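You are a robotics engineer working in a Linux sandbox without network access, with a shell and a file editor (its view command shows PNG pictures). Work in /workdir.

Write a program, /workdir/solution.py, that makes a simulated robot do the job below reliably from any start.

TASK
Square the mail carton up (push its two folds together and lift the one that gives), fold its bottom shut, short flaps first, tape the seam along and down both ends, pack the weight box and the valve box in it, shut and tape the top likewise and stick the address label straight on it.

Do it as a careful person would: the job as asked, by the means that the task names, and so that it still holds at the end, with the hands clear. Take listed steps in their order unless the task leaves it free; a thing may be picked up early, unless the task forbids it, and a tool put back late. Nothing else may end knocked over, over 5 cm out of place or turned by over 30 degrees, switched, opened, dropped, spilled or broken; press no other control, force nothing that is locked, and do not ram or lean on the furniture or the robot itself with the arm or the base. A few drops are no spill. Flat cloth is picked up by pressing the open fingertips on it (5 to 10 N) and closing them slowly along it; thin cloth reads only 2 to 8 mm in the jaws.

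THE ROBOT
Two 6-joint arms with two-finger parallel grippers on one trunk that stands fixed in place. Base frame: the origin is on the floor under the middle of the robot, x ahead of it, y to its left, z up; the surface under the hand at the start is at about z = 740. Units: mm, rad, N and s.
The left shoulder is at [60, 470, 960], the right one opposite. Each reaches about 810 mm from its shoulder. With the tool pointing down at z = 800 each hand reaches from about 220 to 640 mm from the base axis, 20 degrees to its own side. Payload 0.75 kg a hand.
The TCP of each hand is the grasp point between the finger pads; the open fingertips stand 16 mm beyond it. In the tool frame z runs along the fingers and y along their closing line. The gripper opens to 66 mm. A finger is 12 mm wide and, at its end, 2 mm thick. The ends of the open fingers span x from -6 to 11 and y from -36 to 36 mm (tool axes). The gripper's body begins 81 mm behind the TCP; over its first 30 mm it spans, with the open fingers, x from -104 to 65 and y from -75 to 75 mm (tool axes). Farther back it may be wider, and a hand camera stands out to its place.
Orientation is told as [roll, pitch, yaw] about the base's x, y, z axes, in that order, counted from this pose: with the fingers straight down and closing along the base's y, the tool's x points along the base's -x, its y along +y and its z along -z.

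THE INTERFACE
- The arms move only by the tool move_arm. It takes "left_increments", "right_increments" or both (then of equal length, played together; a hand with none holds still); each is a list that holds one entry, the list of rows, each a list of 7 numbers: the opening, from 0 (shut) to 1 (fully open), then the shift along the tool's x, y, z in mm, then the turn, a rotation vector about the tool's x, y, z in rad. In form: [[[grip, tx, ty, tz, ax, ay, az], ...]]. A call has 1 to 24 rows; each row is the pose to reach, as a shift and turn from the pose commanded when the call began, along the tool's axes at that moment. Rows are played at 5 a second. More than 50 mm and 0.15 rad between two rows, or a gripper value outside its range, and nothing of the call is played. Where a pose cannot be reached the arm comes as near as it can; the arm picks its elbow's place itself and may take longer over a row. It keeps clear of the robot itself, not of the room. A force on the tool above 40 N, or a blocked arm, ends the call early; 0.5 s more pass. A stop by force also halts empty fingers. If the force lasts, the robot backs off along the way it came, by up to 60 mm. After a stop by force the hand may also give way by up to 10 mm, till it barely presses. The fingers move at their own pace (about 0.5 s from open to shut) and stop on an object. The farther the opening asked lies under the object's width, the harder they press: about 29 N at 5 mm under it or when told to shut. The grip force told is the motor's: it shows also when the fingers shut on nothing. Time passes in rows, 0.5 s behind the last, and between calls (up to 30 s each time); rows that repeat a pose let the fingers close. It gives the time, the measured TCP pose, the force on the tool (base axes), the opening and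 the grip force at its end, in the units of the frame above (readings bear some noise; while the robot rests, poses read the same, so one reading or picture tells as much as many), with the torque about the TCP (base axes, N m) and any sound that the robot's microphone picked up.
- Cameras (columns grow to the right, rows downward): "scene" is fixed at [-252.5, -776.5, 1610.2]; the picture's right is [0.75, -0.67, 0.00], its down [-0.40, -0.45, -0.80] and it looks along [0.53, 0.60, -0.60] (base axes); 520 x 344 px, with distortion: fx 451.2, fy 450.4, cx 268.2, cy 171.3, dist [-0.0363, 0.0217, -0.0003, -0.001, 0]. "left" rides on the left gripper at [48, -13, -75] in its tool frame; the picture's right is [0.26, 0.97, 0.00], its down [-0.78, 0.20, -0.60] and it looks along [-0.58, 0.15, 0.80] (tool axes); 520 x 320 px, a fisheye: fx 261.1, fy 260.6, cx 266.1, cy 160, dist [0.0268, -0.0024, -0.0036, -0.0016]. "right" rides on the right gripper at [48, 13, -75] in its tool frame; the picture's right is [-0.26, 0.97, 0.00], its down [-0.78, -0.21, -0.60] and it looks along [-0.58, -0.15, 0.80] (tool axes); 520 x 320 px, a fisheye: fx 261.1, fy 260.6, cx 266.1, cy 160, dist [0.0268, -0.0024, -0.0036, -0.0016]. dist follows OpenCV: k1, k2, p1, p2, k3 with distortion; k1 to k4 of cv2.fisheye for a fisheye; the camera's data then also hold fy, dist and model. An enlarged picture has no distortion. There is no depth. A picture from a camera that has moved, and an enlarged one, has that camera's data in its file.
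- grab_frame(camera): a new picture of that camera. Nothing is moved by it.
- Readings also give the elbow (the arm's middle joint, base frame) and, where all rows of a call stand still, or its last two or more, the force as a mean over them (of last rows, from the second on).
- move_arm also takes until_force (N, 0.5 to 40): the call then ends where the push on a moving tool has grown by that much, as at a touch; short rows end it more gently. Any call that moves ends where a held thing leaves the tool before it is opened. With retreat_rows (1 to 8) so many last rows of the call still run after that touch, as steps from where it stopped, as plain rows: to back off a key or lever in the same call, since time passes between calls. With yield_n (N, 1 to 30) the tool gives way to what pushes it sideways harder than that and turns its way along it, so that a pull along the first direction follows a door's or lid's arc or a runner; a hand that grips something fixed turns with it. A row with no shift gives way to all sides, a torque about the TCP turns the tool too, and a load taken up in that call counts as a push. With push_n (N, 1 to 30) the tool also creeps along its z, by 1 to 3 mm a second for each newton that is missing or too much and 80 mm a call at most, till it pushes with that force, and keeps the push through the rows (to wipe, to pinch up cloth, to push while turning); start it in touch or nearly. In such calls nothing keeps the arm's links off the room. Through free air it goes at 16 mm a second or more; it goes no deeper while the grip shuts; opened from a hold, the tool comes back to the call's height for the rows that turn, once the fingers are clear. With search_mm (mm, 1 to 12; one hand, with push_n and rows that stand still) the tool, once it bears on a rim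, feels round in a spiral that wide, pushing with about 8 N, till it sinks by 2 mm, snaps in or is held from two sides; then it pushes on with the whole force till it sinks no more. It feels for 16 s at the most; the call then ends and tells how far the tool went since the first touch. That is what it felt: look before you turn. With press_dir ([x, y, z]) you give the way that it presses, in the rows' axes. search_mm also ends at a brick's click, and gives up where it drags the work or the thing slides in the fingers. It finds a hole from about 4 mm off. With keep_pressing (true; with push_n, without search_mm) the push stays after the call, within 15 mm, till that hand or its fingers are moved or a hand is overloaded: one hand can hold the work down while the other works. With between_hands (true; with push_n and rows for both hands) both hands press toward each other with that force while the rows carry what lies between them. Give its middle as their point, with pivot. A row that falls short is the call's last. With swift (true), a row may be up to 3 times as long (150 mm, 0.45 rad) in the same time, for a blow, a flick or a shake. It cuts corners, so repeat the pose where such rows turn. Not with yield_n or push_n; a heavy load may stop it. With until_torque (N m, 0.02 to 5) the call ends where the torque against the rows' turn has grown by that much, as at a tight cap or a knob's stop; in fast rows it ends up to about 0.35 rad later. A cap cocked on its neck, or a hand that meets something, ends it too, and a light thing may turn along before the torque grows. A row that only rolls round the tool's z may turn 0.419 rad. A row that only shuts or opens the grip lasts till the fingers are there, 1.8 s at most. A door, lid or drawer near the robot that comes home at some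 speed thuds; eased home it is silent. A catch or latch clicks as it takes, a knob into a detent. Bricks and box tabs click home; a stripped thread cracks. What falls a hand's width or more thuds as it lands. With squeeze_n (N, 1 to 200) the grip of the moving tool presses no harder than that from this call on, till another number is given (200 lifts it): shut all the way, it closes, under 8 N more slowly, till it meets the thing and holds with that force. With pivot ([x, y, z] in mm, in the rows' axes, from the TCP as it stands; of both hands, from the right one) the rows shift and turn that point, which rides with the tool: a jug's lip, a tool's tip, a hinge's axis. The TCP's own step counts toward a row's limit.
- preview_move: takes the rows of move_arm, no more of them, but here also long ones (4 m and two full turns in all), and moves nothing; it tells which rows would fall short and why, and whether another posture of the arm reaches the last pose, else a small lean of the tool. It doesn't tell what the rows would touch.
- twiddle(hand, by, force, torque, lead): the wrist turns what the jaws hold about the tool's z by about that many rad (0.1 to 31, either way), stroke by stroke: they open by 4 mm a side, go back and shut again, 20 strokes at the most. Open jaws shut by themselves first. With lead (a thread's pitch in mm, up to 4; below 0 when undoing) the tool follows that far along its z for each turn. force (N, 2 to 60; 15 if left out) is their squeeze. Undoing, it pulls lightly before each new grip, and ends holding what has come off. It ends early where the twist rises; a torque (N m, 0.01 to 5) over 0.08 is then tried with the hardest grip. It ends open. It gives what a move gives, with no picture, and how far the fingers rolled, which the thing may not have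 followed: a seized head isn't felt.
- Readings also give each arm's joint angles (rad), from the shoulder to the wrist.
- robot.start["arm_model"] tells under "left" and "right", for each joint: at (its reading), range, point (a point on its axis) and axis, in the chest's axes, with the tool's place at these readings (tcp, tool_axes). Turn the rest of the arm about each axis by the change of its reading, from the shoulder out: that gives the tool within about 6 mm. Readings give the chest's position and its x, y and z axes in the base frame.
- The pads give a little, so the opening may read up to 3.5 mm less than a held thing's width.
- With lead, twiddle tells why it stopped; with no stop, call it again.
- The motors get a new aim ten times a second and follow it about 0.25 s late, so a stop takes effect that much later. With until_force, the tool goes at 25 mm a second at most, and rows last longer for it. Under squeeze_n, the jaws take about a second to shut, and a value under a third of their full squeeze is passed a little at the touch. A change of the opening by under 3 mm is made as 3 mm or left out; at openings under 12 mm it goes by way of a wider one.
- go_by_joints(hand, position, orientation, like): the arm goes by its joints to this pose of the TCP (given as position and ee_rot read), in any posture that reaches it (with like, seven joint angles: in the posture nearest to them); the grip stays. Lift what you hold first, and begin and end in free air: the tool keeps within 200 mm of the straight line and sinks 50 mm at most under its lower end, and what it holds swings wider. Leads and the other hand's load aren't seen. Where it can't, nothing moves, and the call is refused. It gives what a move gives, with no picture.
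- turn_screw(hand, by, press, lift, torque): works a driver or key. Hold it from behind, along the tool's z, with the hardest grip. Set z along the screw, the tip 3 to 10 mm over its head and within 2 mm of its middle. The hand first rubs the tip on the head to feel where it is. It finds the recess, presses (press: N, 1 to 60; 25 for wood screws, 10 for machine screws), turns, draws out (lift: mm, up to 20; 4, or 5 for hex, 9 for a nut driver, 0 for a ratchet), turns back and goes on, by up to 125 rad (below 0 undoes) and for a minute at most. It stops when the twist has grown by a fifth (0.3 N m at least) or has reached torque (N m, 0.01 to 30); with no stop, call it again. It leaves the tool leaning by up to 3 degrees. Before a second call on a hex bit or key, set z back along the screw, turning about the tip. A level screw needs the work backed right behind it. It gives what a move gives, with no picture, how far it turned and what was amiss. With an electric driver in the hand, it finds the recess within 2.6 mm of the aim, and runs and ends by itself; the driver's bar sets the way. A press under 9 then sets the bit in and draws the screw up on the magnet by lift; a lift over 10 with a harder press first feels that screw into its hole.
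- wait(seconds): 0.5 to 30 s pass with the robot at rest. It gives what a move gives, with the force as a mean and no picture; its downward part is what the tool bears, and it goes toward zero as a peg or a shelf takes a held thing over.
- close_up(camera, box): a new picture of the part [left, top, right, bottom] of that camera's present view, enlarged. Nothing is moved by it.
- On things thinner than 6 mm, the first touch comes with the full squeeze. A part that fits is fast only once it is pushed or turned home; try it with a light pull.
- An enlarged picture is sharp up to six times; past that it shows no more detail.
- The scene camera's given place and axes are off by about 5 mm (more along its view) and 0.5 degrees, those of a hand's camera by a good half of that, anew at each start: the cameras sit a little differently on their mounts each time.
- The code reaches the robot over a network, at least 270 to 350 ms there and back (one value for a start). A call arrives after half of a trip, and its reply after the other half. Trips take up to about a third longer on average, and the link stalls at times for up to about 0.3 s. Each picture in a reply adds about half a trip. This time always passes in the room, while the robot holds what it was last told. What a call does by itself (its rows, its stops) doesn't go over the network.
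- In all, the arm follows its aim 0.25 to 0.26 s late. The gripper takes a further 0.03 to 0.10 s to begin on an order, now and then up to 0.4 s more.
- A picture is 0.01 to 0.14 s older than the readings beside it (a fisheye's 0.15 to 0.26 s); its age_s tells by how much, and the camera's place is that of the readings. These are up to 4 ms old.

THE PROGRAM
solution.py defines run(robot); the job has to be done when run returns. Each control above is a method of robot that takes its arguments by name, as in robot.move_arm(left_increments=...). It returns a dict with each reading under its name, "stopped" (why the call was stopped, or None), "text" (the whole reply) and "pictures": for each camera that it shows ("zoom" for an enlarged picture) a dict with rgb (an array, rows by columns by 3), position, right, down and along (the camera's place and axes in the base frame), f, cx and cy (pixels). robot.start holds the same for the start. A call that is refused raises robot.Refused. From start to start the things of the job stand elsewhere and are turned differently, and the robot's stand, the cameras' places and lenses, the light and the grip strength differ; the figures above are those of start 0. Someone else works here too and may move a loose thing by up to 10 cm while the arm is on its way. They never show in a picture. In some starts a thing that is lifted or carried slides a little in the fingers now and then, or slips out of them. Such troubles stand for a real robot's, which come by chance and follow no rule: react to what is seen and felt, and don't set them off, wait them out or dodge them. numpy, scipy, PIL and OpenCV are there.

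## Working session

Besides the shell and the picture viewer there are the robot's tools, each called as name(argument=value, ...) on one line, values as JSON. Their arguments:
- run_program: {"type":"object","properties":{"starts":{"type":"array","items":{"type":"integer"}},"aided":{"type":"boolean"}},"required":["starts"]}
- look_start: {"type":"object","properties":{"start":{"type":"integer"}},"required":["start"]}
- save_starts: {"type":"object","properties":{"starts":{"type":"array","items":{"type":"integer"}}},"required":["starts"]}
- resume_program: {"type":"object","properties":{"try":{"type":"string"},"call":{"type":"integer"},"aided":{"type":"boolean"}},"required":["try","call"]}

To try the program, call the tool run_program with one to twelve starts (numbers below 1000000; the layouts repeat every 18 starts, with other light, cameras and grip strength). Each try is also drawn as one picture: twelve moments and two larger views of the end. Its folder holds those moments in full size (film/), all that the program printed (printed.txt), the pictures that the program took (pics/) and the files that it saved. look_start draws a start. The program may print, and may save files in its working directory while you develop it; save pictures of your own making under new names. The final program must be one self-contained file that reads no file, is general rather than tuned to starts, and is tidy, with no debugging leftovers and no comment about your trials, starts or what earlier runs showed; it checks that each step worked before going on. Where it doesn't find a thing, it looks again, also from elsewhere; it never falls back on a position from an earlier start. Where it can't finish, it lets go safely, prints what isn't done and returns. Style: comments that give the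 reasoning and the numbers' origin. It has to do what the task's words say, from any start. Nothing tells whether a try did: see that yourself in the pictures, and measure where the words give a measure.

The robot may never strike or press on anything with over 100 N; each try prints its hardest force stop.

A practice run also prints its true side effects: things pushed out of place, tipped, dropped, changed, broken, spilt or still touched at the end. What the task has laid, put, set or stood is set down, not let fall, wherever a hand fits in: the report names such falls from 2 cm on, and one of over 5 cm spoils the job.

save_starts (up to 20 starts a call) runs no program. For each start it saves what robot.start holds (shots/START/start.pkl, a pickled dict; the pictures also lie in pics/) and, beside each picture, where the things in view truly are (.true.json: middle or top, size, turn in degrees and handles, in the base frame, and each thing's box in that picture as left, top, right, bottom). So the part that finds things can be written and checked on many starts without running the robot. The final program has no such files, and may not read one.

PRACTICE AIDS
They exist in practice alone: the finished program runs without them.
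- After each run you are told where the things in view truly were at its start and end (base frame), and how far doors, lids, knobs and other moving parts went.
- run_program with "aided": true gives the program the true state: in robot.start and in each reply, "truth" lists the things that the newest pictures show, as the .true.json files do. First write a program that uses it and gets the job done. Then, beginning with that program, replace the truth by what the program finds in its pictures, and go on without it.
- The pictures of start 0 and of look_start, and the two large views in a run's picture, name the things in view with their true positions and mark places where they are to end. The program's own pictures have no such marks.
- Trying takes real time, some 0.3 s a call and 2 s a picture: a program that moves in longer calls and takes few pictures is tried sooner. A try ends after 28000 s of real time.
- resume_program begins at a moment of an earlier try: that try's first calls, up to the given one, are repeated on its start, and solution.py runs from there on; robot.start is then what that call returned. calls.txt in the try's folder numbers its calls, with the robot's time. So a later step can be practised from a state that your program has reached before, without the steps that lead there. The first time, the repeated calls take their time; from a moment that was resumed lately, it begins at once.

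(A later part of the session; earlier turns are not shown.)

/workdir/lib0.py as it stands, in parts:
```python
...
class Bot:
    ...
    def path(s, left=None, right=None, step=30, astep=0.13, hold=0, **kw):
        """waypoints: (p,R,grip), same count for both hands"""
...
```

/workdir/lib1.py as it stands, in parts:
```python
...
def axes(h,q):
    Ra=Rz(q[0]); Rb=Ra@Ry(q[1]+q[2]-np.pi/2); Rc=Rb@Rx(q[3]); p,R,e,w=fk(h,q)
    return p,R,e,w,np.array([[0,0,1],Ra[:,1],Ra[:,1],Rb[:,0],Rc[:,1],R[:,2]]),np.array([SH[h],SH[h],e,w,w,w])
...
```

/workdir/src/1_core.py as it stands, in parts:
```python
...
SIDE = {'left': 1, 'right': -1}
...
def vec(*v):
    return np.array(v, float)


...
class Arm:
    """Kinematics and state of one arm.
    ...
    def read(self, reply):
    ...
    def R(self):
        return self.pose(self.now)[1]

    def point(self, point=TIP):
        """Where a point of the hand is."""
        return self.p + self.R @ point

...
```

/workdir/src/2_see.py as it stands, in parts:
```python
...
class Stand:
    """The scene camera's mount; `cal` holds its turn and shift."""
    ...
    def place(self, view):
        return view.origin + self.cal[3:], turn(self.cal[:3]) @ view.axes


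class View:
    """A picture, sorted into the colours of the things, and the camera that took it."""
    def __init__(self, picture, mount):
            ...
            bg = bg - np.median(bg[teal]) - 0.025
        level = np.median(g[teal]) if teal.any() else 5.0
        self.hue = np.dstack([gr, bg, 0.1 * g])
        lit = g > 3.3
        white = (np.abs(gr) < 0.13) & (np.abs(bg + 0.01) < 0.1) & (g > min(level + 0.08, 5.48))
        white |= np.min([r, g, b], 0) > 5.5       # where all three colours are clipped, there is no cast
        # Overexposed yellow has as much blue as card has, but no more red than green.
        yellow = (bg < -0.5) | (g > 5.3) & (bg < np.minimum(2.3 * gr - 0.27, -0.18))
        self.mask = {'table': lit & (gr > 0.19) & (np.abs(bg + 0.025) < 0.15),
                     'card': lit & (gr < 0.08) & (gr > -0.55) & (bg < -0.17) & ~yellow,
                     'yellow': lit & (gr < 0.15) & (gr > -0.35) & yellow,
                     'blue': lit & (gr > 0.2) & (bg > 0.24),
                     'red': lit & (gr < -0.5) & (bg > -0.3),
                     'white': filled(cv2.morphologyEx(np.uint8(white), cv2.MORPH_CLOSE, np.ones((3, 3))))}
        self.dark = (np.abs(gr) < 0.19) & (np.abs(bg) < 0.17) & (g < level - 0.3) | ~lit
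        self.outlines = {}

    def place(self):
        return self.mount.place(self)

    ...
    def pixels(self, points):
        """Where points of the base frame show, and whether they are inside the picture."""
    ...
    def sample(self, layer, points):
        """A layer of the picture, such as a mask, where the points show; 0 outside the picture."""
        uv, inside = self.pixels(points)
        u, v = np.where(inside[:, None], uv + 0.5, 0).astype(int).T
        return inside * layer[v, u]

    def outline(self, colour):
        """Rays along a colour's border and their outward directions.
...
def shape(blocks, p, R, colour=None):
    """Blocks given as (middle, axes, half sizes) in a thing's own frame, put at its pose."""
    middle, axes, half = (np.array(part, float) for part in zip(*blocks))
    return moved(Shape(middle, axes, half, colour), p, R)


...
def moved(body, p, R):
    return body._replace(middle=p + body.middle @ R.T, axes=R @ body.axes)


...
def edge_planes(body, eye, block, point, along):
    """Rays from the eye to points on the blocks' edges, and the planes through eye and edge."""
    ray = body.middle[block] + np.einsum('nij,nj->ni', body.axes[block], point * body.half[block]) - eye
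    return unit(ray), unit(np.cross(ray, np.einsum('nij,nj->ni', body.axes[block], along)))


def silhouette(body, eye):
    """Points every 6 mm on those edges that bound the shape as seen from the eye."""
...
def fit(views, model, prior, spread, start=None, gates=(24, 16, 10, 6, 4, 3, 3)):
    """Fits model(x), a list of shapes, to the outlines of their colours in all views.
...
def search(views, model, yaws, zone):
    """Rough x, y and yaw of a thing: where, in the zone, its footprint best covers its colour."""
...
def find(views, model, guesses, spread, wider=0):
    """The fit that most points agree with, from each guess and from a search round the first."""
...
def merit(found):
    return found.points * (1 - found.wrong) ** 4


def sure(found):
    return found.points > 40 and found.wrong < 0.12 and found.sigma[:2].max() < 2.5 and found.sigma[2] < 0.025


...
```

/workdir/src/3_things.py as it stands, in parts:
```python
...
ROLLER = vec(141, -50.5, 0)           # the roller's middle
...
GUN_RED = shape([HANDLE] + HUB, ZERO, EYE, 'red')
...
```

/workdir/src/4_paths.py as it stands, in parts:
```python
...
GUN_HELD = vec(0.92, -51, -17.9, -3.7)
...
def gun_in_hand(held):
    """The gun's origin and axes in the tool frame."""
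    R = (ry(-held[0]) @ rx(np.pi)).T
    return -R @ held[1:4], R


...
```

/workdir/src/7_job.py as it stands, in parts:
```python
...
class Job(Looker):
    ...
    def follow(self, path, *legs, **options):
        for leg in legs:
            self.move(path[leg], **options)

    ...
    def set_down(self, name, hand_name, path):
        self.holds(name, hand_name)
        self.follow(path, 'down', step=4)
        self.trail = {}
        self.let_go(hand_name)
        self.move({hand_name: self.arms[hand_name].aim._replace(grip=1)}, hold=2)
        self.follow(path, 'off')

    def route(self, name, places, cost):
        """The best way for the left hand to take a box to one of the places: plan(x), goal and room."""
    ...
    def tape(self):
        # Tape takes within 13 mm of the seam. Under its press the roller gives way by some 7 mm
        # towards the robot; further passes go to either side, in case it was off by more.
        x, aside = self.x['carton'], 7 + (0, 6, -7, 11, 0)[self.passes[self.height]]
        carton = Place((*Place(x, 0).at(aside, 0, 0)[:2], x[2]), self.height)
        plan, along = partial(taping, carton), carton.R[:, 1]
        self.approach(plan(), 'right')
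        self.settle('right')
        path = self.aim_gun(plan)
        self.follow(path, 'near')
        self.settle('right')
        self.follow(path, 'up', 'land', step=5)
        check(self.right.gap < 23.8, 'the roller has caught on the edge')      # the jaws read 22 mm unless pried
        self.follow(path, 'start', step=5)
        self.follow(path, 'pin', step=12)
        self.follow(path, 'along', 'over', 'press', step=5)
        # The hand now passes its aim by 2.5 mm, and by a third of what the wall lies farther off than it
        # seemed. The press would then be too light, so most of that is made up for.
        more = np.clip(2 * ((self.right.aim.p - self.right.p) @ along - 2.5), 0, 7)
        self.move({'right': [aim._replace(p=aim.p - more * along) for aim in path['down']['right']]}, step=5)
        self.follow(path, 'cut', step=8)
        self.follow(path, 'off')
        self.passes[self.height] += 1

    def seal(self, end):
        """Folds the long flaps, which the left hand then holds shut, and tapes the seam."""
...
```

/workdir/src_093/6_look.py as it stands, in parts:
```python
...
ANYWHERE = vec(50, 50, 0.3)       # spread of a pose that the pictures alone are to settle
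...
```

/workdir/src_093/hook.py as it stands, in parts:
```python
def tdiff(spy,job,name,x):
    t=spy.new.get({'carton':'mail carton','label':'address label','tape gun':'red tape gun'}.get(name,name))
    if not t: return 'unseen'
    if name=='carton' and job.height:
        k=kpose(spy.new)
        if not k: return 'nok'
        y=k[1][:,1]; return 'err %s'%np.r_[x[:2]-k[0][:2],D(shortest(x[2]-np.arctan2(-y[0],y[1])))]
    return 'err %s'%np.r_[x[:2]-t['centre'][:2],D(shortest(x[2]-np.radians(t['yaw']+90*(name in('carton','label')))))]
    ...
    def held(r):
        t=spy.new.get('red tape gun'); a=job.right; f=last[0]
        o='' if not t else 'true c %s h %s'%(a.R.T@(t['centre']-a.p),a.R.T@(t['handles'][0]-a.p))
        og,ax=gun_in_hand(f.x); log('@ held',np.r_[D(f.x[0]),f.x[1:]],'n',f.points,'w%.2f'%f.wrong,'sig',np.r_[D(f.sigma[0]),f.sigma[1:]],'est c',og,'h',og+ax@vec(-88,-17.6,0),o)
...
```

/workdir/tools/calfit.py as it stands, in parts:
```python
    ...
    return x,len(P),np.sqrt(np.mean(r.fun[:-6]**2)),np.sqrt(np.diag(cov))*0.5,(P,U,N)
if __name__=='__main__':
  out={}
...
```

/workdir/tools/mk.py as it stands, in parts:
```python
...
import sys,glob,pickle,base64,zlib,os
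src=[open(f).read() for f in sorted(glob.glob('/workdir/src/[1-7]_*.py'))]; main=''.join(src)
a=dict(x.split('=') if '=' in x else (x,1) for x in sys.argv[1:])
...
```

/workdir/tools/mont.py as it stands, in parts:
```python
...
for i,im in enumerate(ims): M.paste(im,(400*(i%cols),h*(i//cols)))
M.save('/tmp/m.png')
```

```bash
cd /workdir; cat > tools/held.py <<'E'
"""collects the views of every gun_held call of the aided dev runs -> /tmp/held.pkl"""
import sys,glob,pickle,re
out=[]
for d in sorted(glob.glob('/workdir/runs/0[89]*_start*')+glob.glob('/workdir/runs/1*_start*')):
    try: L=open(d+'/log.txt').read().split('\n')
    except: continue
    ns=[]
    for i,l in enumerate(L):
        if l.startswith('@ held'):
            n=int(L[i-1].split()[0]); rolls=[]; res=None
            for m in L[i+1:]:
                r=re.search(r'ROLL\[([^\]]*)\] ax\[([^\]]*)\] est\[([^\]]*)\]',m)
                if r: rolls.append([[int(v) for v in g.split()] for g in r.groups()])
                if m.startswith(('@ tape lies','@ TROUBLE','=====')): res=m[:50]; break
            ns.append((n,rolls,res))
    if not ns: continue
    try: P={p['n']:p for p in pickle.load(open(d+'/views.pkl','rb'))}
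    except Exception as e: continue
    for n,rolls,res in ns:
        if n-2 in P: out.append(dict(run=d.split('/')[-1],n=n,pics=[P[n-2],P[n-1],P[n]],rolls=rolls,res=res))
pickle.dump(out,open('/tmp/held.pkl','wb')); print(len(out))
E
python3 tools/held.py
cat > tools/hv.py <<'E'
import sys,pickle,glob
import numpy as np,cv2
exec(''.join(open(f).read() for f in sorted(glob.glob('/workdir/src/[1-7]_*.py'))))
np.set_printoptions(precision=1,suppress=True,linewidth=200); D=np.degrees
H=pickle.load(open('/tmp/held.pkl','rb'))
def load(h):
    arms={n:Arm(n) for n in SIDE}; st=Stand(); views=[]
    for p in h['pics']:
        for n,a in arms.items(): a.cal=p['cal'][n]; a.read(p['reply'])
        st.cal=p['cal']['scene']
        pic={**p['pic'],'rgb':cv2.imdecode(np.frombuffer(p['pic']['rgb'],np.uint8),1)}
        v=View(pic,arms.get(p['cam'],st)); v.rgb=pic['rgb']; views.append(v)
    t=[p['truth'].get('red tape gun') for p in h['pics']]; t=[k for k in t if k]
    return arms['right'],views,(t[-1] if t else None)
def modelof(a):
    def model(x):
        o,ax=gun_in_hand(x); return [moved(GUN_RED,a.point(o),a.R@ax)]
    return model
def draw(views,bodies,z=2):
    ims=[]
    for v in views:
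        im=cv2.resize(v.rgb,None,fx=z,fy=z,interpolation=cv2.INTER_CUBIC); eye,axes=v.place()
        for b,c in bodies:
            ray=edge_planes(b,eye,*silhouette(b,eye))[0]
            for u in v.pixels(eye+100*ray)[0]: cv2.circle(im,tuple(int(k) for k in (u+.5)*z),1,c,-1)
        r=v.outline('red')[0]
        if len(r):
            for u in v.pixels(eye+100*r@axes.T)[0]: cv2.circle(im,tuple(int(k) for k in (u+.5)*z),1,(255,255,255),-1)
        ims.append(im)
    return ims
if __name__=='__main__':
    h=[h for h in H if h['run']==sys.argv[1]][int(sys.argv[2])]
    a,views,t=load(h); m=modelof(a); f=fit(views,m,GUN_HELD,vec(0.03,8,1,3)); print(f)
    for v in views: print(len(v.outline('red')[0]),fit([v],m,GUN_HELD,vec(0.03,8,1,3)))
    ims=draw(views,[(m(GUN_HELD)[0],(0,0,255)),(m(f.x)[0],(0,255,0))],1.5)
    W=max(i.shape[1] for i in ims); cv2.imwrite('/tmp/m.png',np.vstack([np.pad(i,((0,0),(0,W-i.shape[1]),(0,0))) for i in ims])[...,::-1])
E
python3 tools/hv.py 096_start102 0
```

```text
232
Fit(x=array([  0.9, -46.1, -15.9,  -7.2]), sigma=array([0. , 0.6, 0.1, 0.8]), points=99, wrong=np.float64(0.004132231404958678))
63 Fit(x=array([  0.9, -44.9, -17.9,   0. ]), sigma=array([0. , 0.9, 1. , 1.1]), points=29, wrong=np.float64(0.013888888888888892))
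300 Fit(x=array([  0.9, -50.4, -16. ,  -1.5]), sigma=array([0. , 1.1, 0.1, 1.4]), points=78, wrong=np.float64(0.045454545454545456))
94 Fit(x=array([  0.9, -56.8, -17.8,  -4.7]), sigma=array([0. , 3.5, 0.8, 2.5]), points=34, wrong=np.float64(0.00819672131147541))
```

View /tmp/m.png

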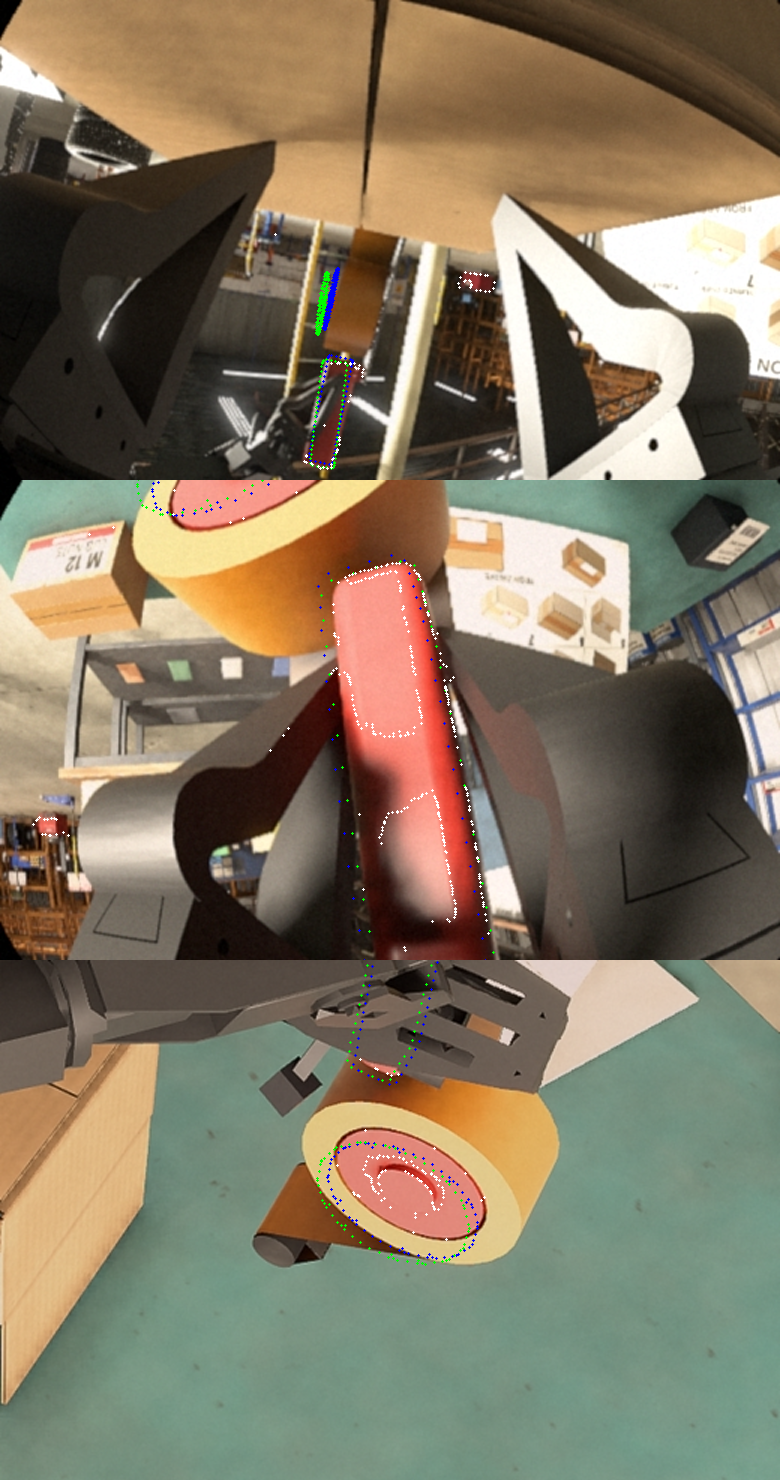

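```bash
cd /workdir; cat > tools/hv2.py <<'E'
import sys; sys.path.insert(0,'/workdir/tools')
from hv import *
def truegun(a,t):
    c,h=np.array(t['centre']),np.array(t['handles'][0]); G=Rotation.align_vectors([c-h,-a.R[:,1]],[vec(93,17.6,0),vec(0,1,0)],[100,1])[0].as_matrix(); return c,G
if __name__=='__main__':
  seen=set(); rows=[]
  for h in H:
    s=h['run'].split('start')[1]
    if s in seen: continue
    a,views,t=load(h)
    if not t: continue
    seen.add(s); c,G=truegun(a,t); ang=np.arange(0,6.28,.2)
    def ring(r): return c+np.array([(36+r*np.cos(k),10.5+r*np.sin(k),25) for k in ang])@G.T
    v=views[2]; o=[np.median(v.sample(v.hue[...,k],ring(r))) for r in (27,45) for k in range(3)]
    rows.append((o[0],s,o))
  for _,s,o in sorted(rows)[::-1][:25]+sorted(rows)[:3]: print(s,' '.join('%.2f'%k for k in o))
  print(len(rows))
E
python3 tools/hv2.py
```

```text
74 -0.02 -0.02 0.46 -0.02 -0.02 0.46
81 -0.18 -0.20 0.43 0.00 -0.03 0.43
38 -0.19 -0.16 0.52 -0.06 -0.06 0.51
82 -0.26 -0.08 0.49 -0.23 -0.21 0.48
69 -0.35 -0.50 0.45 -0.37 -0.50 0.45
49 -0.37 -0.44 0.45 -0.41 -0.46 0.43
61 -0.40 -0.66 0.46 -0.40 -0.68 0.44
47 -0.42 -0.03 0.51 0.00 -0.35 0.55
85 -0.43 -0.61 0.46 -0.45 -0.68 0.44
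72 -0.43 -0.93 0.48 -0.44 -0.84 0.46
76 -0.45 -0.87 0.46 -0.46 -0.83 0.44
87 -0.45 -0.92 0.46 -0.44 -0.94 0.44
54 -0.45 -0.90 0.47 -0.42 -0.74 0.44
103 -0.46 -0.89 0.43 -0.43 -0.81 0.42
102 -0.47 -0.00 0.49 -0.09 -0.29 0.53
40 -0.48 -0.93 0.43 -0.47 -0.79 0.42
57 -0.48 -0.83 0.45 -0.43 -0.56 0.44
45 -0.50 -0.93 0.45 -0.48 -0.39 0.45
50 -0.52 -0.97 0.43 -0.47 -0.50 0.43
60 -0.52 -0.95 0.40 -0.50 -0.93 0.40
65 -0.53 -0.03 0.47 -0.05 -0.19 0.47
84 -0.78 -0.09 0.41 -0.28 -0.54 0.45
86 -0.79 -0.09 0.47 -0.19 -0.66 0.53
56 -0.79 -0.11 0.47 -0.17 -0.77 0.53
30 -0.83 -0.10 0.46 -0.22 -0.69 0.52
46 -1.16 -0.17 0.39 -0.44 -0.88 0.45
53 -1.14 -0.11 0.41 -0.39 -0.91 0.48
78 -1.13 -0.16 0.44 -0.40 -0.97 0.50
58
```

```bash
cd /workdir; cat > tools/hv3.py <<'E'
import sys; sys.path.insert(0,'/workdir/tools')
from hv2 import *
def err(h,a,t,x):
    c,G=truegun(a,t); o,ax=gun_in_hand(x); d=c+G@ROLLER-a.point(o+ax@ROLLER)
    return (a.R@ax).T@d
masks={'old':lambda gr,bg,g:(gr<-.5)&(bg>-.3),
 'pink':lambda gr,bg,g:(gr<-.5)&(bg>-.3)|(gr<-.28)&(bg>-.11),
 }
out=[]
for i,h in enumerate(H):
    a,views,t=load(h)
    if not t: continue
    m=modelof(a); r={}
    for k,f in masks.items():
        for v in views:
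            v.mask['red']=f(*v.hue.transpose(2,0,1))&(v.hue[...,2]>.33); v.outlines={}
        F=fit(views,m,GUN_HELD,vec(0.03,8,1,3)); r[k]=(err(h,a,t,F.x),F.points,F.x,F.sigma)
    r['prior']=(err(h,a,t,GUN_HELD),0,GUN_HELD,0)
    out.append((i,h['run'],h['res'],r))
pickle.dump(out,open('/tmp/hv3.pkl','wb'))
for k in out[0][3]:
    E=np.array([o[3][k][0] for o in out]); print(k,'mean',E.mean(0),'sd',E.std(0),'max',np.abs(E-np.median(E,0)).max(0))
med=np.median([o[3]['old'][0] for o in out],0)
for o in sorted(out,key=lambda o:-max(np.linalg.norm(o[3][k][0]-med) for k in masks))[:22]:
    print(o[0],o[1],*[f"{k} {o[3][k][0]} n{o[3][k][1]}" for k in o[3]],o[2])
E
time python3 tools/hv3.py
```

```text
old mean [-0.6  0.3 -1.6] sd [4.  4.2 7.1] max [42.8 15.1 32.3]
pink mean [-0.4  0.3 -1.5] sd [3.9 4.3 5.7] max [39.3 16.7 27.8]
prior mean [-0.4 -0.6 -0.8] sd [4.5 4.1 7.6] max [58.1 16.  25.5]
193 089_start85 old [ 41.6 -15.4  11.9] n121 pink [ 38.2 -17.   11.2] n124 prior [ 57.2 -17.   -1.3] n0 @ TROUBLE the tape gun is not to be seen in the ha
227 096_start102 old [ -0.1  -2.3 -33.8] n99 pink [ 0.4 -2.4 -5.1] n286 prior [ -3.7  -4.3 -18.6] n0 @ tape lies False
49 085_start44 old [  7.3   6.4 -21.4] n45 pink [ 12.3   7.5 -29.6] n68 prior [ 6.7  5.4 -5.1] n0 @ tape lies False
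51 085_start44 old [  8.4   5.1 -29.1] n74 pink [ 10.2   5.9 -25.3] n71 prior [4.6 4.  1.4] n0 @ tape lies False
65 085_start47 old [  3.4   5.2 -29. ] n100 pink [  7.3   5.7 -10.3] n93 prior [ 2.9  3.2 -7.3] n0 @ tape lies False
228 096_start102 old [  1.2  -1.8 -26.7] n110 pink [ 0.7 -2.  -4.7] n275 prior [ -1.2  -3.4 -12.6] n0 @ TROUBLE an arm was stopped on its way ['seal:517
231 096_start102 old [  0.2  -2.8 -24.7] n73 pink [ 1.  -2.9 -5.3] n233 prior [ -2.1  -4.3 -14.8] n0 @ TROUBLE an arm was stopped on its way ['seal:517
63 085_start47 old [  2.5   6.5 -23.1] n99 pink [ 5.9  6.9 -8.1] n121 prior [-0.5  4.8 -8. ] n0 @ tape lies False
53 085_start44 old [  2.9   7.9 -14.6] n46 pink [  8.6   9.  -19.2] n55 prior [10.1  6.9 -8. ] n0 @ tape lies True
75 085_start50 old [-1.2 10.4 16.4] n76 pink [ 0.7 10.8 -2.9] n103 prior [3.5 8.7 7.3] n0 @ TROUBLE the tape gun is not to be seen in the ha
59 085_start47 old [  4.4  10.2 -18.3] n90 pink [ 6.6  9.9 -8.1] n128 prior [ 0.8  8.  -9.6] n0 @ tape lies False
230 096_start102 old [  1.2  -2.4 -21.6] n111 pink [ 1.4 -2.5 -3.8] n265 prior [ -0.4  -3.9 -11.6] n0 @ TROUBLE an arm was stopped on its way ['seal:517
97 085_start54 old [ 6.5 10.3 -8.2] n86 pink [  1.7   9.8 -18.2] n79 prior [ 0.3  7.4 -7.5] n0 @ tape lies False
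91 085_start53 old [11.4 13.7 -4.4] n81 pink [ 5.1  9.  -4.7] n88 prior [ 4.1 12.  20.2] n0 @ tape lies False
99 085_start54 old [ 7.   9.2 -4.9] n82 pink [  6.   10.3 -15.4] n68 prior [ 3.1  6.6 -2.4] n0 @ tape lies True
83 085_start51 old [  7.2   8.5 -15.5] n141 pink [  7.2   8.4 -15.6] n152 prior [-0.6  4.5  5.2] n0 @ tape lies True
61 085_start47 old [  3.4   8.1 -16.8] n101 pink [ 6.5  8.2 -8. ] n126 prior [ 0.5  6.1 -7.3] n0 @ tape lies False
43 085_start40 old [ 6.2 10.8 -1.9] n68 pink [ 8.4 14.1 -6.3] n84 prior [ 1.9 11.9 11.2] n0 @ tape lies False
132 087_start63 old [-9.9 -3.5 13.1] n199 pink [-4.1 -3.4  9.4] n198 prior [-3.3 -4.8 -1.7] n0 @ tape lies False
229 096_start102 old [  0.3  -0.9 -18.2] n101 pink [ 1.6 -1.2 -5.3] n286 prior [ -1.4  -2.7 -14.2] n0 @ TROUBLE an arm was stopped on its way ['seal:517
45 085_start41 old [ 3.8 13.1 -7.5] n181 pink [ 4.5 13.3 -8.6] n167 prior [ 0.5 12.3  3.6] n0 @ tape lies True
57 085_start46 old [-1.4  9.3  6.5] n98 pink [-5.9  7.4 12. ] n102 prior [ 1.6  8.  10.5] n0 @ tape lies True
real	0m24.211s
user	0m24.157s
sys	0m0.367s
```

```bash
cd /workdir; cat > tools/hv4.py <<'E'
import pickle,numpy as np
np.set_printoptions(precision=1,suppress=True,linewidth=200)
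out=[o for o in pickle.load(open('/tmp/hv3.pkl','rb')) if o[1][:3]>='086' and o[0]!=193]
print(len(out),len({o[1].split('start')[1] for o in out}))
for k in out[0][3]:
    E=np.array([o[3][k][0] for o in out]); print(k,'mean',E.mean(0),'sd',E.std(0),'max',np.abs(E-np.median(E,0)).max(0))
ks=[k for k in out[0][3] if k!='prior']
for o in sorted(out,key=lambda o:-abs(o[3][ks[-1]][0][2]))[:14]:
    print(o[0],o[1],*[f"{k} {o[3][k][0]} n{o[3][k][1]} s{o[3][k][3][3]:.2f}" for k in ks],o[2][:25])
print()
for o in sorted(out,key=lambda o:-o[3][ks[-1]][3][3])[:14]:
    print(o[0],o[1],*[f"{k} {o[3][k][0]} n{o[3][k][1]} s{o[3][k][3][3]:.2f}" for k in ks],o[2][:25])
print()
for o in sorted(out,key=lambda o:-o[3]['old'][3][3])[:12]:
    print(o[0],o[1],*[f"{k} {o[3][k][0]} n{o[3][k][1]} s{o[3][k][3][3]:.2f}" for k in ks],o[2][:25])
E
python3 tools/hv4.py
```

```text
129 42
old mean [-1.7 -1.  -1.7] sd [1.5 2.7 6.8] max [ 8.3  7.6 32.3]
pink mean [-1.5 -1.  -1.2] sd [1.4 2.7 4.5] max [ 4.   7.2 13.2]
prior mean [-1.  -1.9 -2. ] sd [2.  2.7 7.1] max [ 9.8  6.3 24.8]
157 088_start72 old [ -2.6  -4.1 -15.2] n114 s0.42 pink [ -2.9  -4.2 -15.1] n120 s0.41 @ tape lies True
209 090_start78 old [ -2.9  -7.  -12. ] n252 s0.42 pink [ -3.4  -7.1 -11.5] n265 s0.39 @ tape lies True
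181 089_start78 old [ -2.1  -3.2 -10.3] n253 s0.41 pink [ -2.3  -3.3 -10.9] n256 s0.39 @ tape lies True
182 089_start78 old [-0.7 -2.6 -9.6] n254 s0.36 pink [-0.6 -2.6 -9.7] n269 s0.37 @ tape lies True
132 087_start63 old [-9.9 -3.5 13.1] n199 s0.38 pink [-4.1 -3.4  9.4] n198 s0.45 @ tape lies False
219 094_start87 old [-4.1 -0.2  5.4] n143 s0.43 pink [-4.4 -0.2  9.1] n157 s0.41 @ tape lies True
188 089_start81 old [-1.5  1.1 10.2] n119 s0.33 pink [-0.9  1.4  8.9] n140 s0.34 @ tape lies True
149 088_start69 old [-3.3 -0.1 -9.3] n158 s0.35 pink [-3.1 -0.1 -8.9] n149 s0.36 @ tape lies True
218 094_start87 old [-4.3  0.6  9.8] n163 s0.39 pink [-4.2  0.5  8.3] n143 s0.40 @ tape lies False
133 087_start63 old [-1.8 -1.5  8.2] n203 s0.35 pink [-2.1 -1.6  8.2] n202 s0.35 @ tape lies True
187 089_start81 old [-1.  -0.7 10.3] n155 s0.34 pink [ 0.1 -0.4  8. ] n163 s0.33 @ tape lies True
207 090_start78 old [-3.5 -5.1 -7.8] n253 s0.38 pink [-3.7 -5.2 -7.8] n260 s0.39 @ tape lies True
130 087_start60 old [-1.6 -3.  -6.7] n138 s0.35 pink [-1.1 -2.9 -7.7] n129 s0.35 @ tape lies True
129 087_start60 old [-2.9 -2.7 -6.9] n149 s0.32 pink [-2.6 -2.5 -7.4] n143 s0.31 @ tape lies True

144 088_start66 old [ 0.1 -3.1  0.1] n131 s0.48 pink [-1.1 -3.4 -0.6] n133 s0.55 @ tape lies True
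139 088_start61 old [-1.   0.  -2.1] n99 s0.49 pink [-0.7  0.3 -2. ] n102 s0.49 @ tape lies True
142 088_start65 old [-0.7  1.2 -4. ] n207 s0.43 pink [-0.7  1.3 -4.1] n195 s0.47 @ tape lies True
140 088_start64 old [-0.3  1.9  1.3] n192 s0.42 pink [-0.2  2.   0.6] n191 s0.46 @ tape lies True
114 086_start55 old [-1.1  1.4 -1.8] n187 s0.43 pink [-0.6  1.6 -2.1] n182 s0.46 @ tape lies True
127 087_start59 old [-1.5  0.3  1.5] n220 s0.46 pink [-1.4  0.5  1.9] n212 s0.45 @ tape lies True
128 087_start59 old [-3.4  0.7 -1.5] n182 s0.46 pink [-3.3  0.7 -3.4] n186 s0.45 @ tape lies True
177 089_start76 old [-1.3 -3.1 -1.3] n98 s0.47 pink [-0.7 -2.9 -0.8] n105 s0.45 @ tape lies True
179 089_start77 old [-6.6 -0.   1.1] n226 s0.46 pink [-0.9  0.1 -4.4] n246 s0.45 @ tape lies True
132 087_start63 old [-9.9 -3.5 13.1] n199 s0.38 pink [-4.1 -3.4  9.4] n198 s0.45 @ tape lies False
229 096_start102 old [  0.3  -0.9 -18.2] n101 s0.73 pink [ 1.6 -1.2 -5.3] n286 s0.44 @ TROUBLE an arm was stop
223 094_start95 old [-0.8  5.2 -0.4] n210 s0.42 pink [-0.6  5.2 -0.7] n213 s0.44 @ tape lies False
184 089_start79 old [ 0.2  1.2 -5.5] n184 s0.48 pink [ 0.3  1.2 -5.4] n185 s0.44 @ tape lies True
131 087_start63 old [-0.8 -3.6  6.7] n267 s0.42 pink [-0.8 -3.5  7.2] n258 s0.44 @ tape lies True

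228 096_start102 old [  1.2  -1.8 -26.7] n110 s1.00 pink [ 0.7 -2.  -4.7] n275 s0.37 @ TROUBLE an arm was stop
231 096_start102 old [  0.2  -2.8 -24.7] n73 s0.87 pink [ 1.  -2.9 -5.3] n233 s0.43 @ TROUBLE an arm was stop
227 096_start102 old [ -0.1  -2.3 -33.8] n99 s0.77 pink [ 0.4 -2.4 -5.1] n286 s0.38 @ tape lies False
230 096_start102 old [  1.2  -2.4 -21.6] n111 s0.76 pink [ 1.4 -2.5 -3.8] n265 s0.37 @ TROUBLE an arm was stop
229 096_start102 old [  0.3  -0.9 -18.2] n101 s0.73 pink [ 1.6 -1.2 -5.3] n286 s0.44 @ TROUBLE an arm was stop
125 087_start58 old [-1.2 -1.1  3.7] n214 s0.53 pink [ 1.1 -1.2  1.8] n260 s0.35 @ tape lies True
151 088_start70 old [-1.5 -0.2 -3.4] n198 s0.50 pink [-1.3 -0.1 -3.3] n200 s0.42 @ tape lies False
139 088_start61 old [-1.   0.  -2.1] n99 s0.49 pink [-0.7  0.3 -2. ] n102 s0.49 @ tape lies True
144 088_start66 old [ 0.1 -3.1  0.1] n131 s0.48 pink [-1.1 -3.4 -0.6] n133 s0.55 @ tape lies True
184 089_start79 old [ 0.2  1.2 -5.5] n184 s0.48 pink [ 0.3  1.2 -5.4] n185 s0.44 @ tape lies True
177 089_start76 old [-1.3 -3.1 -1.3] n98 s0.47 pink [-0.7 -2.9 -0.8] n105 s0.45 @ tape lies True
127 087_start59 old [-1.5  0.3  1.5] n220 s0.46 pink [-1.4  0.5  1.9] n212 s0.45 @ tape lies True
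```

```bash
cd /workdir; cat > tools/hv5.py <<'E'
import sys,re; sys.path.insert(0,'/workdir/tools')
from hv2 import *
masks={'old':lambda gr,bg,g:(gr<-.5)&(bg>-.3),
 'p28':lambda gr,bg,g:(gr<-.5)&(bg>-.3)|(gr<-.28)&(bg>-.11),
 'p20':lambda gr,bg,g:(gr<-.5)&(bg>-.3)|(gr<-.2)&(bg>.25*gr)&(g>.47),
 }
out=[]; seen=set()
for d in sorted(glob.glob('/workdir/runs/0[89]*_start*'))[::-1]:
    s=d.split('start')[1]
    if s in seen: continue
    try: L=open(d+'/log.txt').read().split('\n')
    except: continue
    ns=[int(L[i-1].split()[0]) for i,l in enumerate(L) if l.startswith('@ look tape gun') and L[i-1][0].isdigit()]
    if not ns: continue
    seen.add(s); P={p['n']:p for p in pickle.load(open(d+'/views.pkl','rb'))}
    for n in ns[:3]:
        if n-1 not in P: continue
        a,views,t=load({'pics':[P[n-1],P[n]]})
        if not t: continue
        c,h=np.array(t['centre']),np.array(t['handles'][0]); x=np.r_[c[:2],np.arctan2(*(c-h)[1::-1])-np.arctan2(17.6,93)]; r={}
        for k,f in masks.items():
            for v in views: v.mask['red']=f(*v.hue.transpose(2,0,1))&(v.hue[...,2]>.33); v.outlines={}
            F=find(views,gun,[x+(5,-5,.03)],ANYWHERE); O=find(views,partial(gun,side=-1),[x],ANYWHERE)
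            r[k]=(np.r_[(F.x-x)[:2],D(F.x-x)[2]],F.points,sure(F),merit(O)/merit(F))
        out.append((d.split('/')[-1],n,r))
print(len(out),len(seen))
for k in masks:
    E=np.array([o[2][k][0] for o in out]); print(k,'mean',E.mean(0),'sd',E.std(0),'max',np.abs(E).max(0),'unsure',sum(not o[2][k][2] for o in out),'minpts',sorted(o[2][k][1] for o in out)[:5],'other',np.round(sorted(o[2][k][3] for o in out)[-5:],2).tolist())
E
(time python3 tools/hv5.py) > /tmp/hv5.txt 2>&1 &
sed -i "s/^ 'pink':.*/ 'p28':lambda gr,bg,g:(gr<-.5)\&(bg>-.3)|(gr<-.28)\&(bg>-.11), 'p20':lambda gr,bg,g:(gr<-.5)\&(bg>-.3)|(gr<-.2)\&(bg>.25*gr)\&(g>.47),/" tools/hv3.py; python3 tools/hv3.py >/dev/null; python3 tools/hv4.py | head -13; wait; cat /tmp/hv5.txt
```

```text
129 42
old mean [-1.7 -1.  -1.7] sd [1.5 2.7 6.8] max [ 8.3  7.6 32.3]
p28 mean [-1.5 -1.  -1.2] sd [1.4 2.7 4.5] max [ 4.   7.2 13.2]
p20 mean [-1.5 -1.1 -1.1] sd [1.4 2.7 4.7] max [ 5.5  7.5 15.5]
prior mean [-1.  -1.9 -2. ] sd [2.  2.7 7.1] max [ 9.8  6.3 24.8]
157 088_start72 old [ -2.6  -4.1 -15.2] n114 s0.42 p28 [ -2.9  -4.2 -15.1] n120 s0.41 p20 [ -3.   -4.2 -15.1] n111 s0.44 @ tape lies True
211 090_start81 old [-5.6 -1.2 11.6] n127 s0.41 p28 [-1.3 -0.2  6.1] n165 s0.35 p20 [-7.  -1.4 13.5] n142 s0.41 @ tape lies True
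209 090_start78 old [ -2.9  -7.  -12. ] n252 s0.42 p28 [ -3.4  -7.1 -11.5] n265 s0.39 p20 [ -3.   -7.1 -12.2] n249 s0.42 @ tape lies True
181 089_start78 old [ -2.1  -3.2 -10.3] n253 s0.41 p28 [ -2.3  -3.3 -10.9] n256 s0.39 p20 [ -2.4  -3.2 -11.4] n243 s0.39 @ tape lies True
182 089_start78 old [-0.7 -2.6 -9.6] n254 s0.36 p28 [-0.6 -2.6 -9.7] n269 s0.37 p20 [ -1.5  -2.8 -11.3] n260 s0.37 @ tape lies True
187 089_start81 old [-1.  -0.7 10.3] n155 s0.34 p28 [ 0.1 -0.4  8. ] n163 s0.33 p20 [-1.1 -0.7 10.5] n144 s0.34 @ tape lies True
188 089_start81 old [-1.5  1.1 10.2] n119 s0.33 p28 [-0.9  1.4  8.9] n140 s0.34 p20 [-1.4  1.1 10.1] n138 s0.31 @ tape lies True
218 094_start87 old [-4.3  0.6  9.8] n163 s0.39 p28 [-4.2  0.5  8.3] n143 s0.40 p20 [-4.3  0.6 10.1] n161 s0.39 @ tape lies False
Traceback (most recent call last):
  File "/workdir/tools/hv5.py", line 15, in <module>
    seen.add(s); P={p['n']:p for p in pickle.load(open(d+'/views.pkl','rb'))}
                                                  ~~~~^^^^^^^^^^^^^^^^^^^^^
FileNotFoundError: [Errno 2] No such file or directory: '/workdir/runs/080_start33/views.pkl'

real	3m5.785s
user	3m3.472s
sys	0m1.391s
```

```bash
cd /workdir; sed -i "s/    if not ns: continue/    if not ns or not glob.glob(d+'\/views.pkl'): continue/; s/(gr<-.2)&(bg>.25\*gr)&(g>.47)/(gr<-.22)\&(bg>.35*gr)/" tools/hv5.py; sed -i "s/(gr<-.2)&(bg>.25\*gr)&(g>.47)/(gr<-.22)\&(bg>.35*gr)/" tools/hv3.py
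(time python3 tools/hv5.py) > /tmp/hv5.txt 2>&1 &
python3 tools/hv3.py >/dev/null; python3 tools/hv4.py | head -10; wait; cat /tmp/hv5.txt
```

```text
129 42
old mean [-1.7 -1.  -1.7] sd [1.5 2.7 6.8] max [ 8.3  7.6 32.3]
p28 mean [-1.5 -1.  -1.2] sd [1.4 2.7 4.5] max [ 4.   7.2 13.2]
p20 mean [-1.5 -1.  -1.3] sd [1.4 2.7 4.5] max [ 6.6  7.1 10.4]
prior mean [-1.  -1.9 -2. ] sd [2.  2.7 7.1] max [ 9.8  6.3 24.8]
182 089_start78 old [-0.7 -2.6 -9.6] n254 s0.36 p28 [-0.6 -2.6 -9.7] n269 s0.37 p20 [ -1.6  -2.8 -12.2] n264 s0.38 @ tape lies True
157 088_start72 old [ -2.6  -4.1 -15.2] n114 s0.42 p28 [ -2.9  -4.2 -15.1] n120 s0.41 p20 [ -4.2  -4.7 -12.2] n120 s0.44 @ tape lies True
181 089_start78 old [ -2.1  -3.2 -10.3] n253 s0.41 p28 [ -2.3  -3.3 -10.9] n256 s0.39 p20 [ -2.6  -3.3 -11.3] n257 s0.38 @ tape lies True
209 090_start78 old [ -2.9  -7.  -12. ] n252 s0.42 p28 [ -3.4  -7.1 -11.5] n265 s0.39 p20 [ -2.6  -7.  -10.9] n259 s0.46 @ tape lies True
129 087_start60 old [-2.9 -2.7 -6.9] n149 s0.32 p28 [-2.6 -2.5 -7.4] n143 s0.31 p20 [-1.7 -2.4 -9.2] n141 s0.33 @ tape lies True
159 60
old mean [-0.9 -1.7 -0.1] sd [3.4 2.3 0.5] max [9.5 7.5 1.5] unsure 0 minpts [111, 113, 115, 116, 118] other [0.73, 0.74, 0.75, 0.77, 0.83]
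p28 mean [-0.9 -1.7  0. ] sd [3.4 2.4 0.4] max [9.4 7.6 1.2] unsure 0 minpts [112, 114, 115, 118, 120] other [0.74, 0.75, 0.76, 0.76, 0.79]
p20 mean [-0.9 -1.7  0. ] sd [3.4 2.4 0.4] max [9.5 7.7 1.2] unsure 0 minpts [117, 121, 121, 125, 126] other [0.73, 0.73, 0.73, 0.74, 0.86]

real	3m3.944s
user	3m2.393s
sys	0m1.256s
```

```bash
cd /workdir; python3 - <<'E'
import sys; sys.path.insert(0,'tools')
def sub(f,a,b):
    s=open(f).read(); assert s.count(a)==1,(a,s.count(a)); open(f,'w').write(s.replace(a,b))
sub('src/2_see.py',"""        self.mask = {'table':""","""        # Glare turns red to pink, which has nearly as much blue as green; card has far less.
        red = (gr < -0.5) & (bg > -0.3) | (gr < -0.22) & (bg > 0.35 * gr)
        self.mask = {'table':""")
sub('src/2_see.py',"""'red': lit & (gr < -0.5) & (bg > -0.3),""","""'red': lit & red,""")
sub('src/7_job.py',"""        self.follow(path, 'off')
        self.passes[self.height] += 1
""","""        self.passes[self.height] += 1
        self.follow(path, 'off')
""")
E
python3 tools/mk.py; python3 -m py_compile solution.py && echo ok; cat tools/sum.sh
```

```text
ok
#!/bin/bash
# sum.sh RUN [regex] : the marked lines of each start's log
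for d in $(ls -d /workdir/runs/$1_*/ | sort -V); do echo "## $(basename $d)"; grep -E "${2:-TROUBLE|FAILED|Error|STOPPED|END}" $d/log.txt | cut -c1-${3:-200}; done
```

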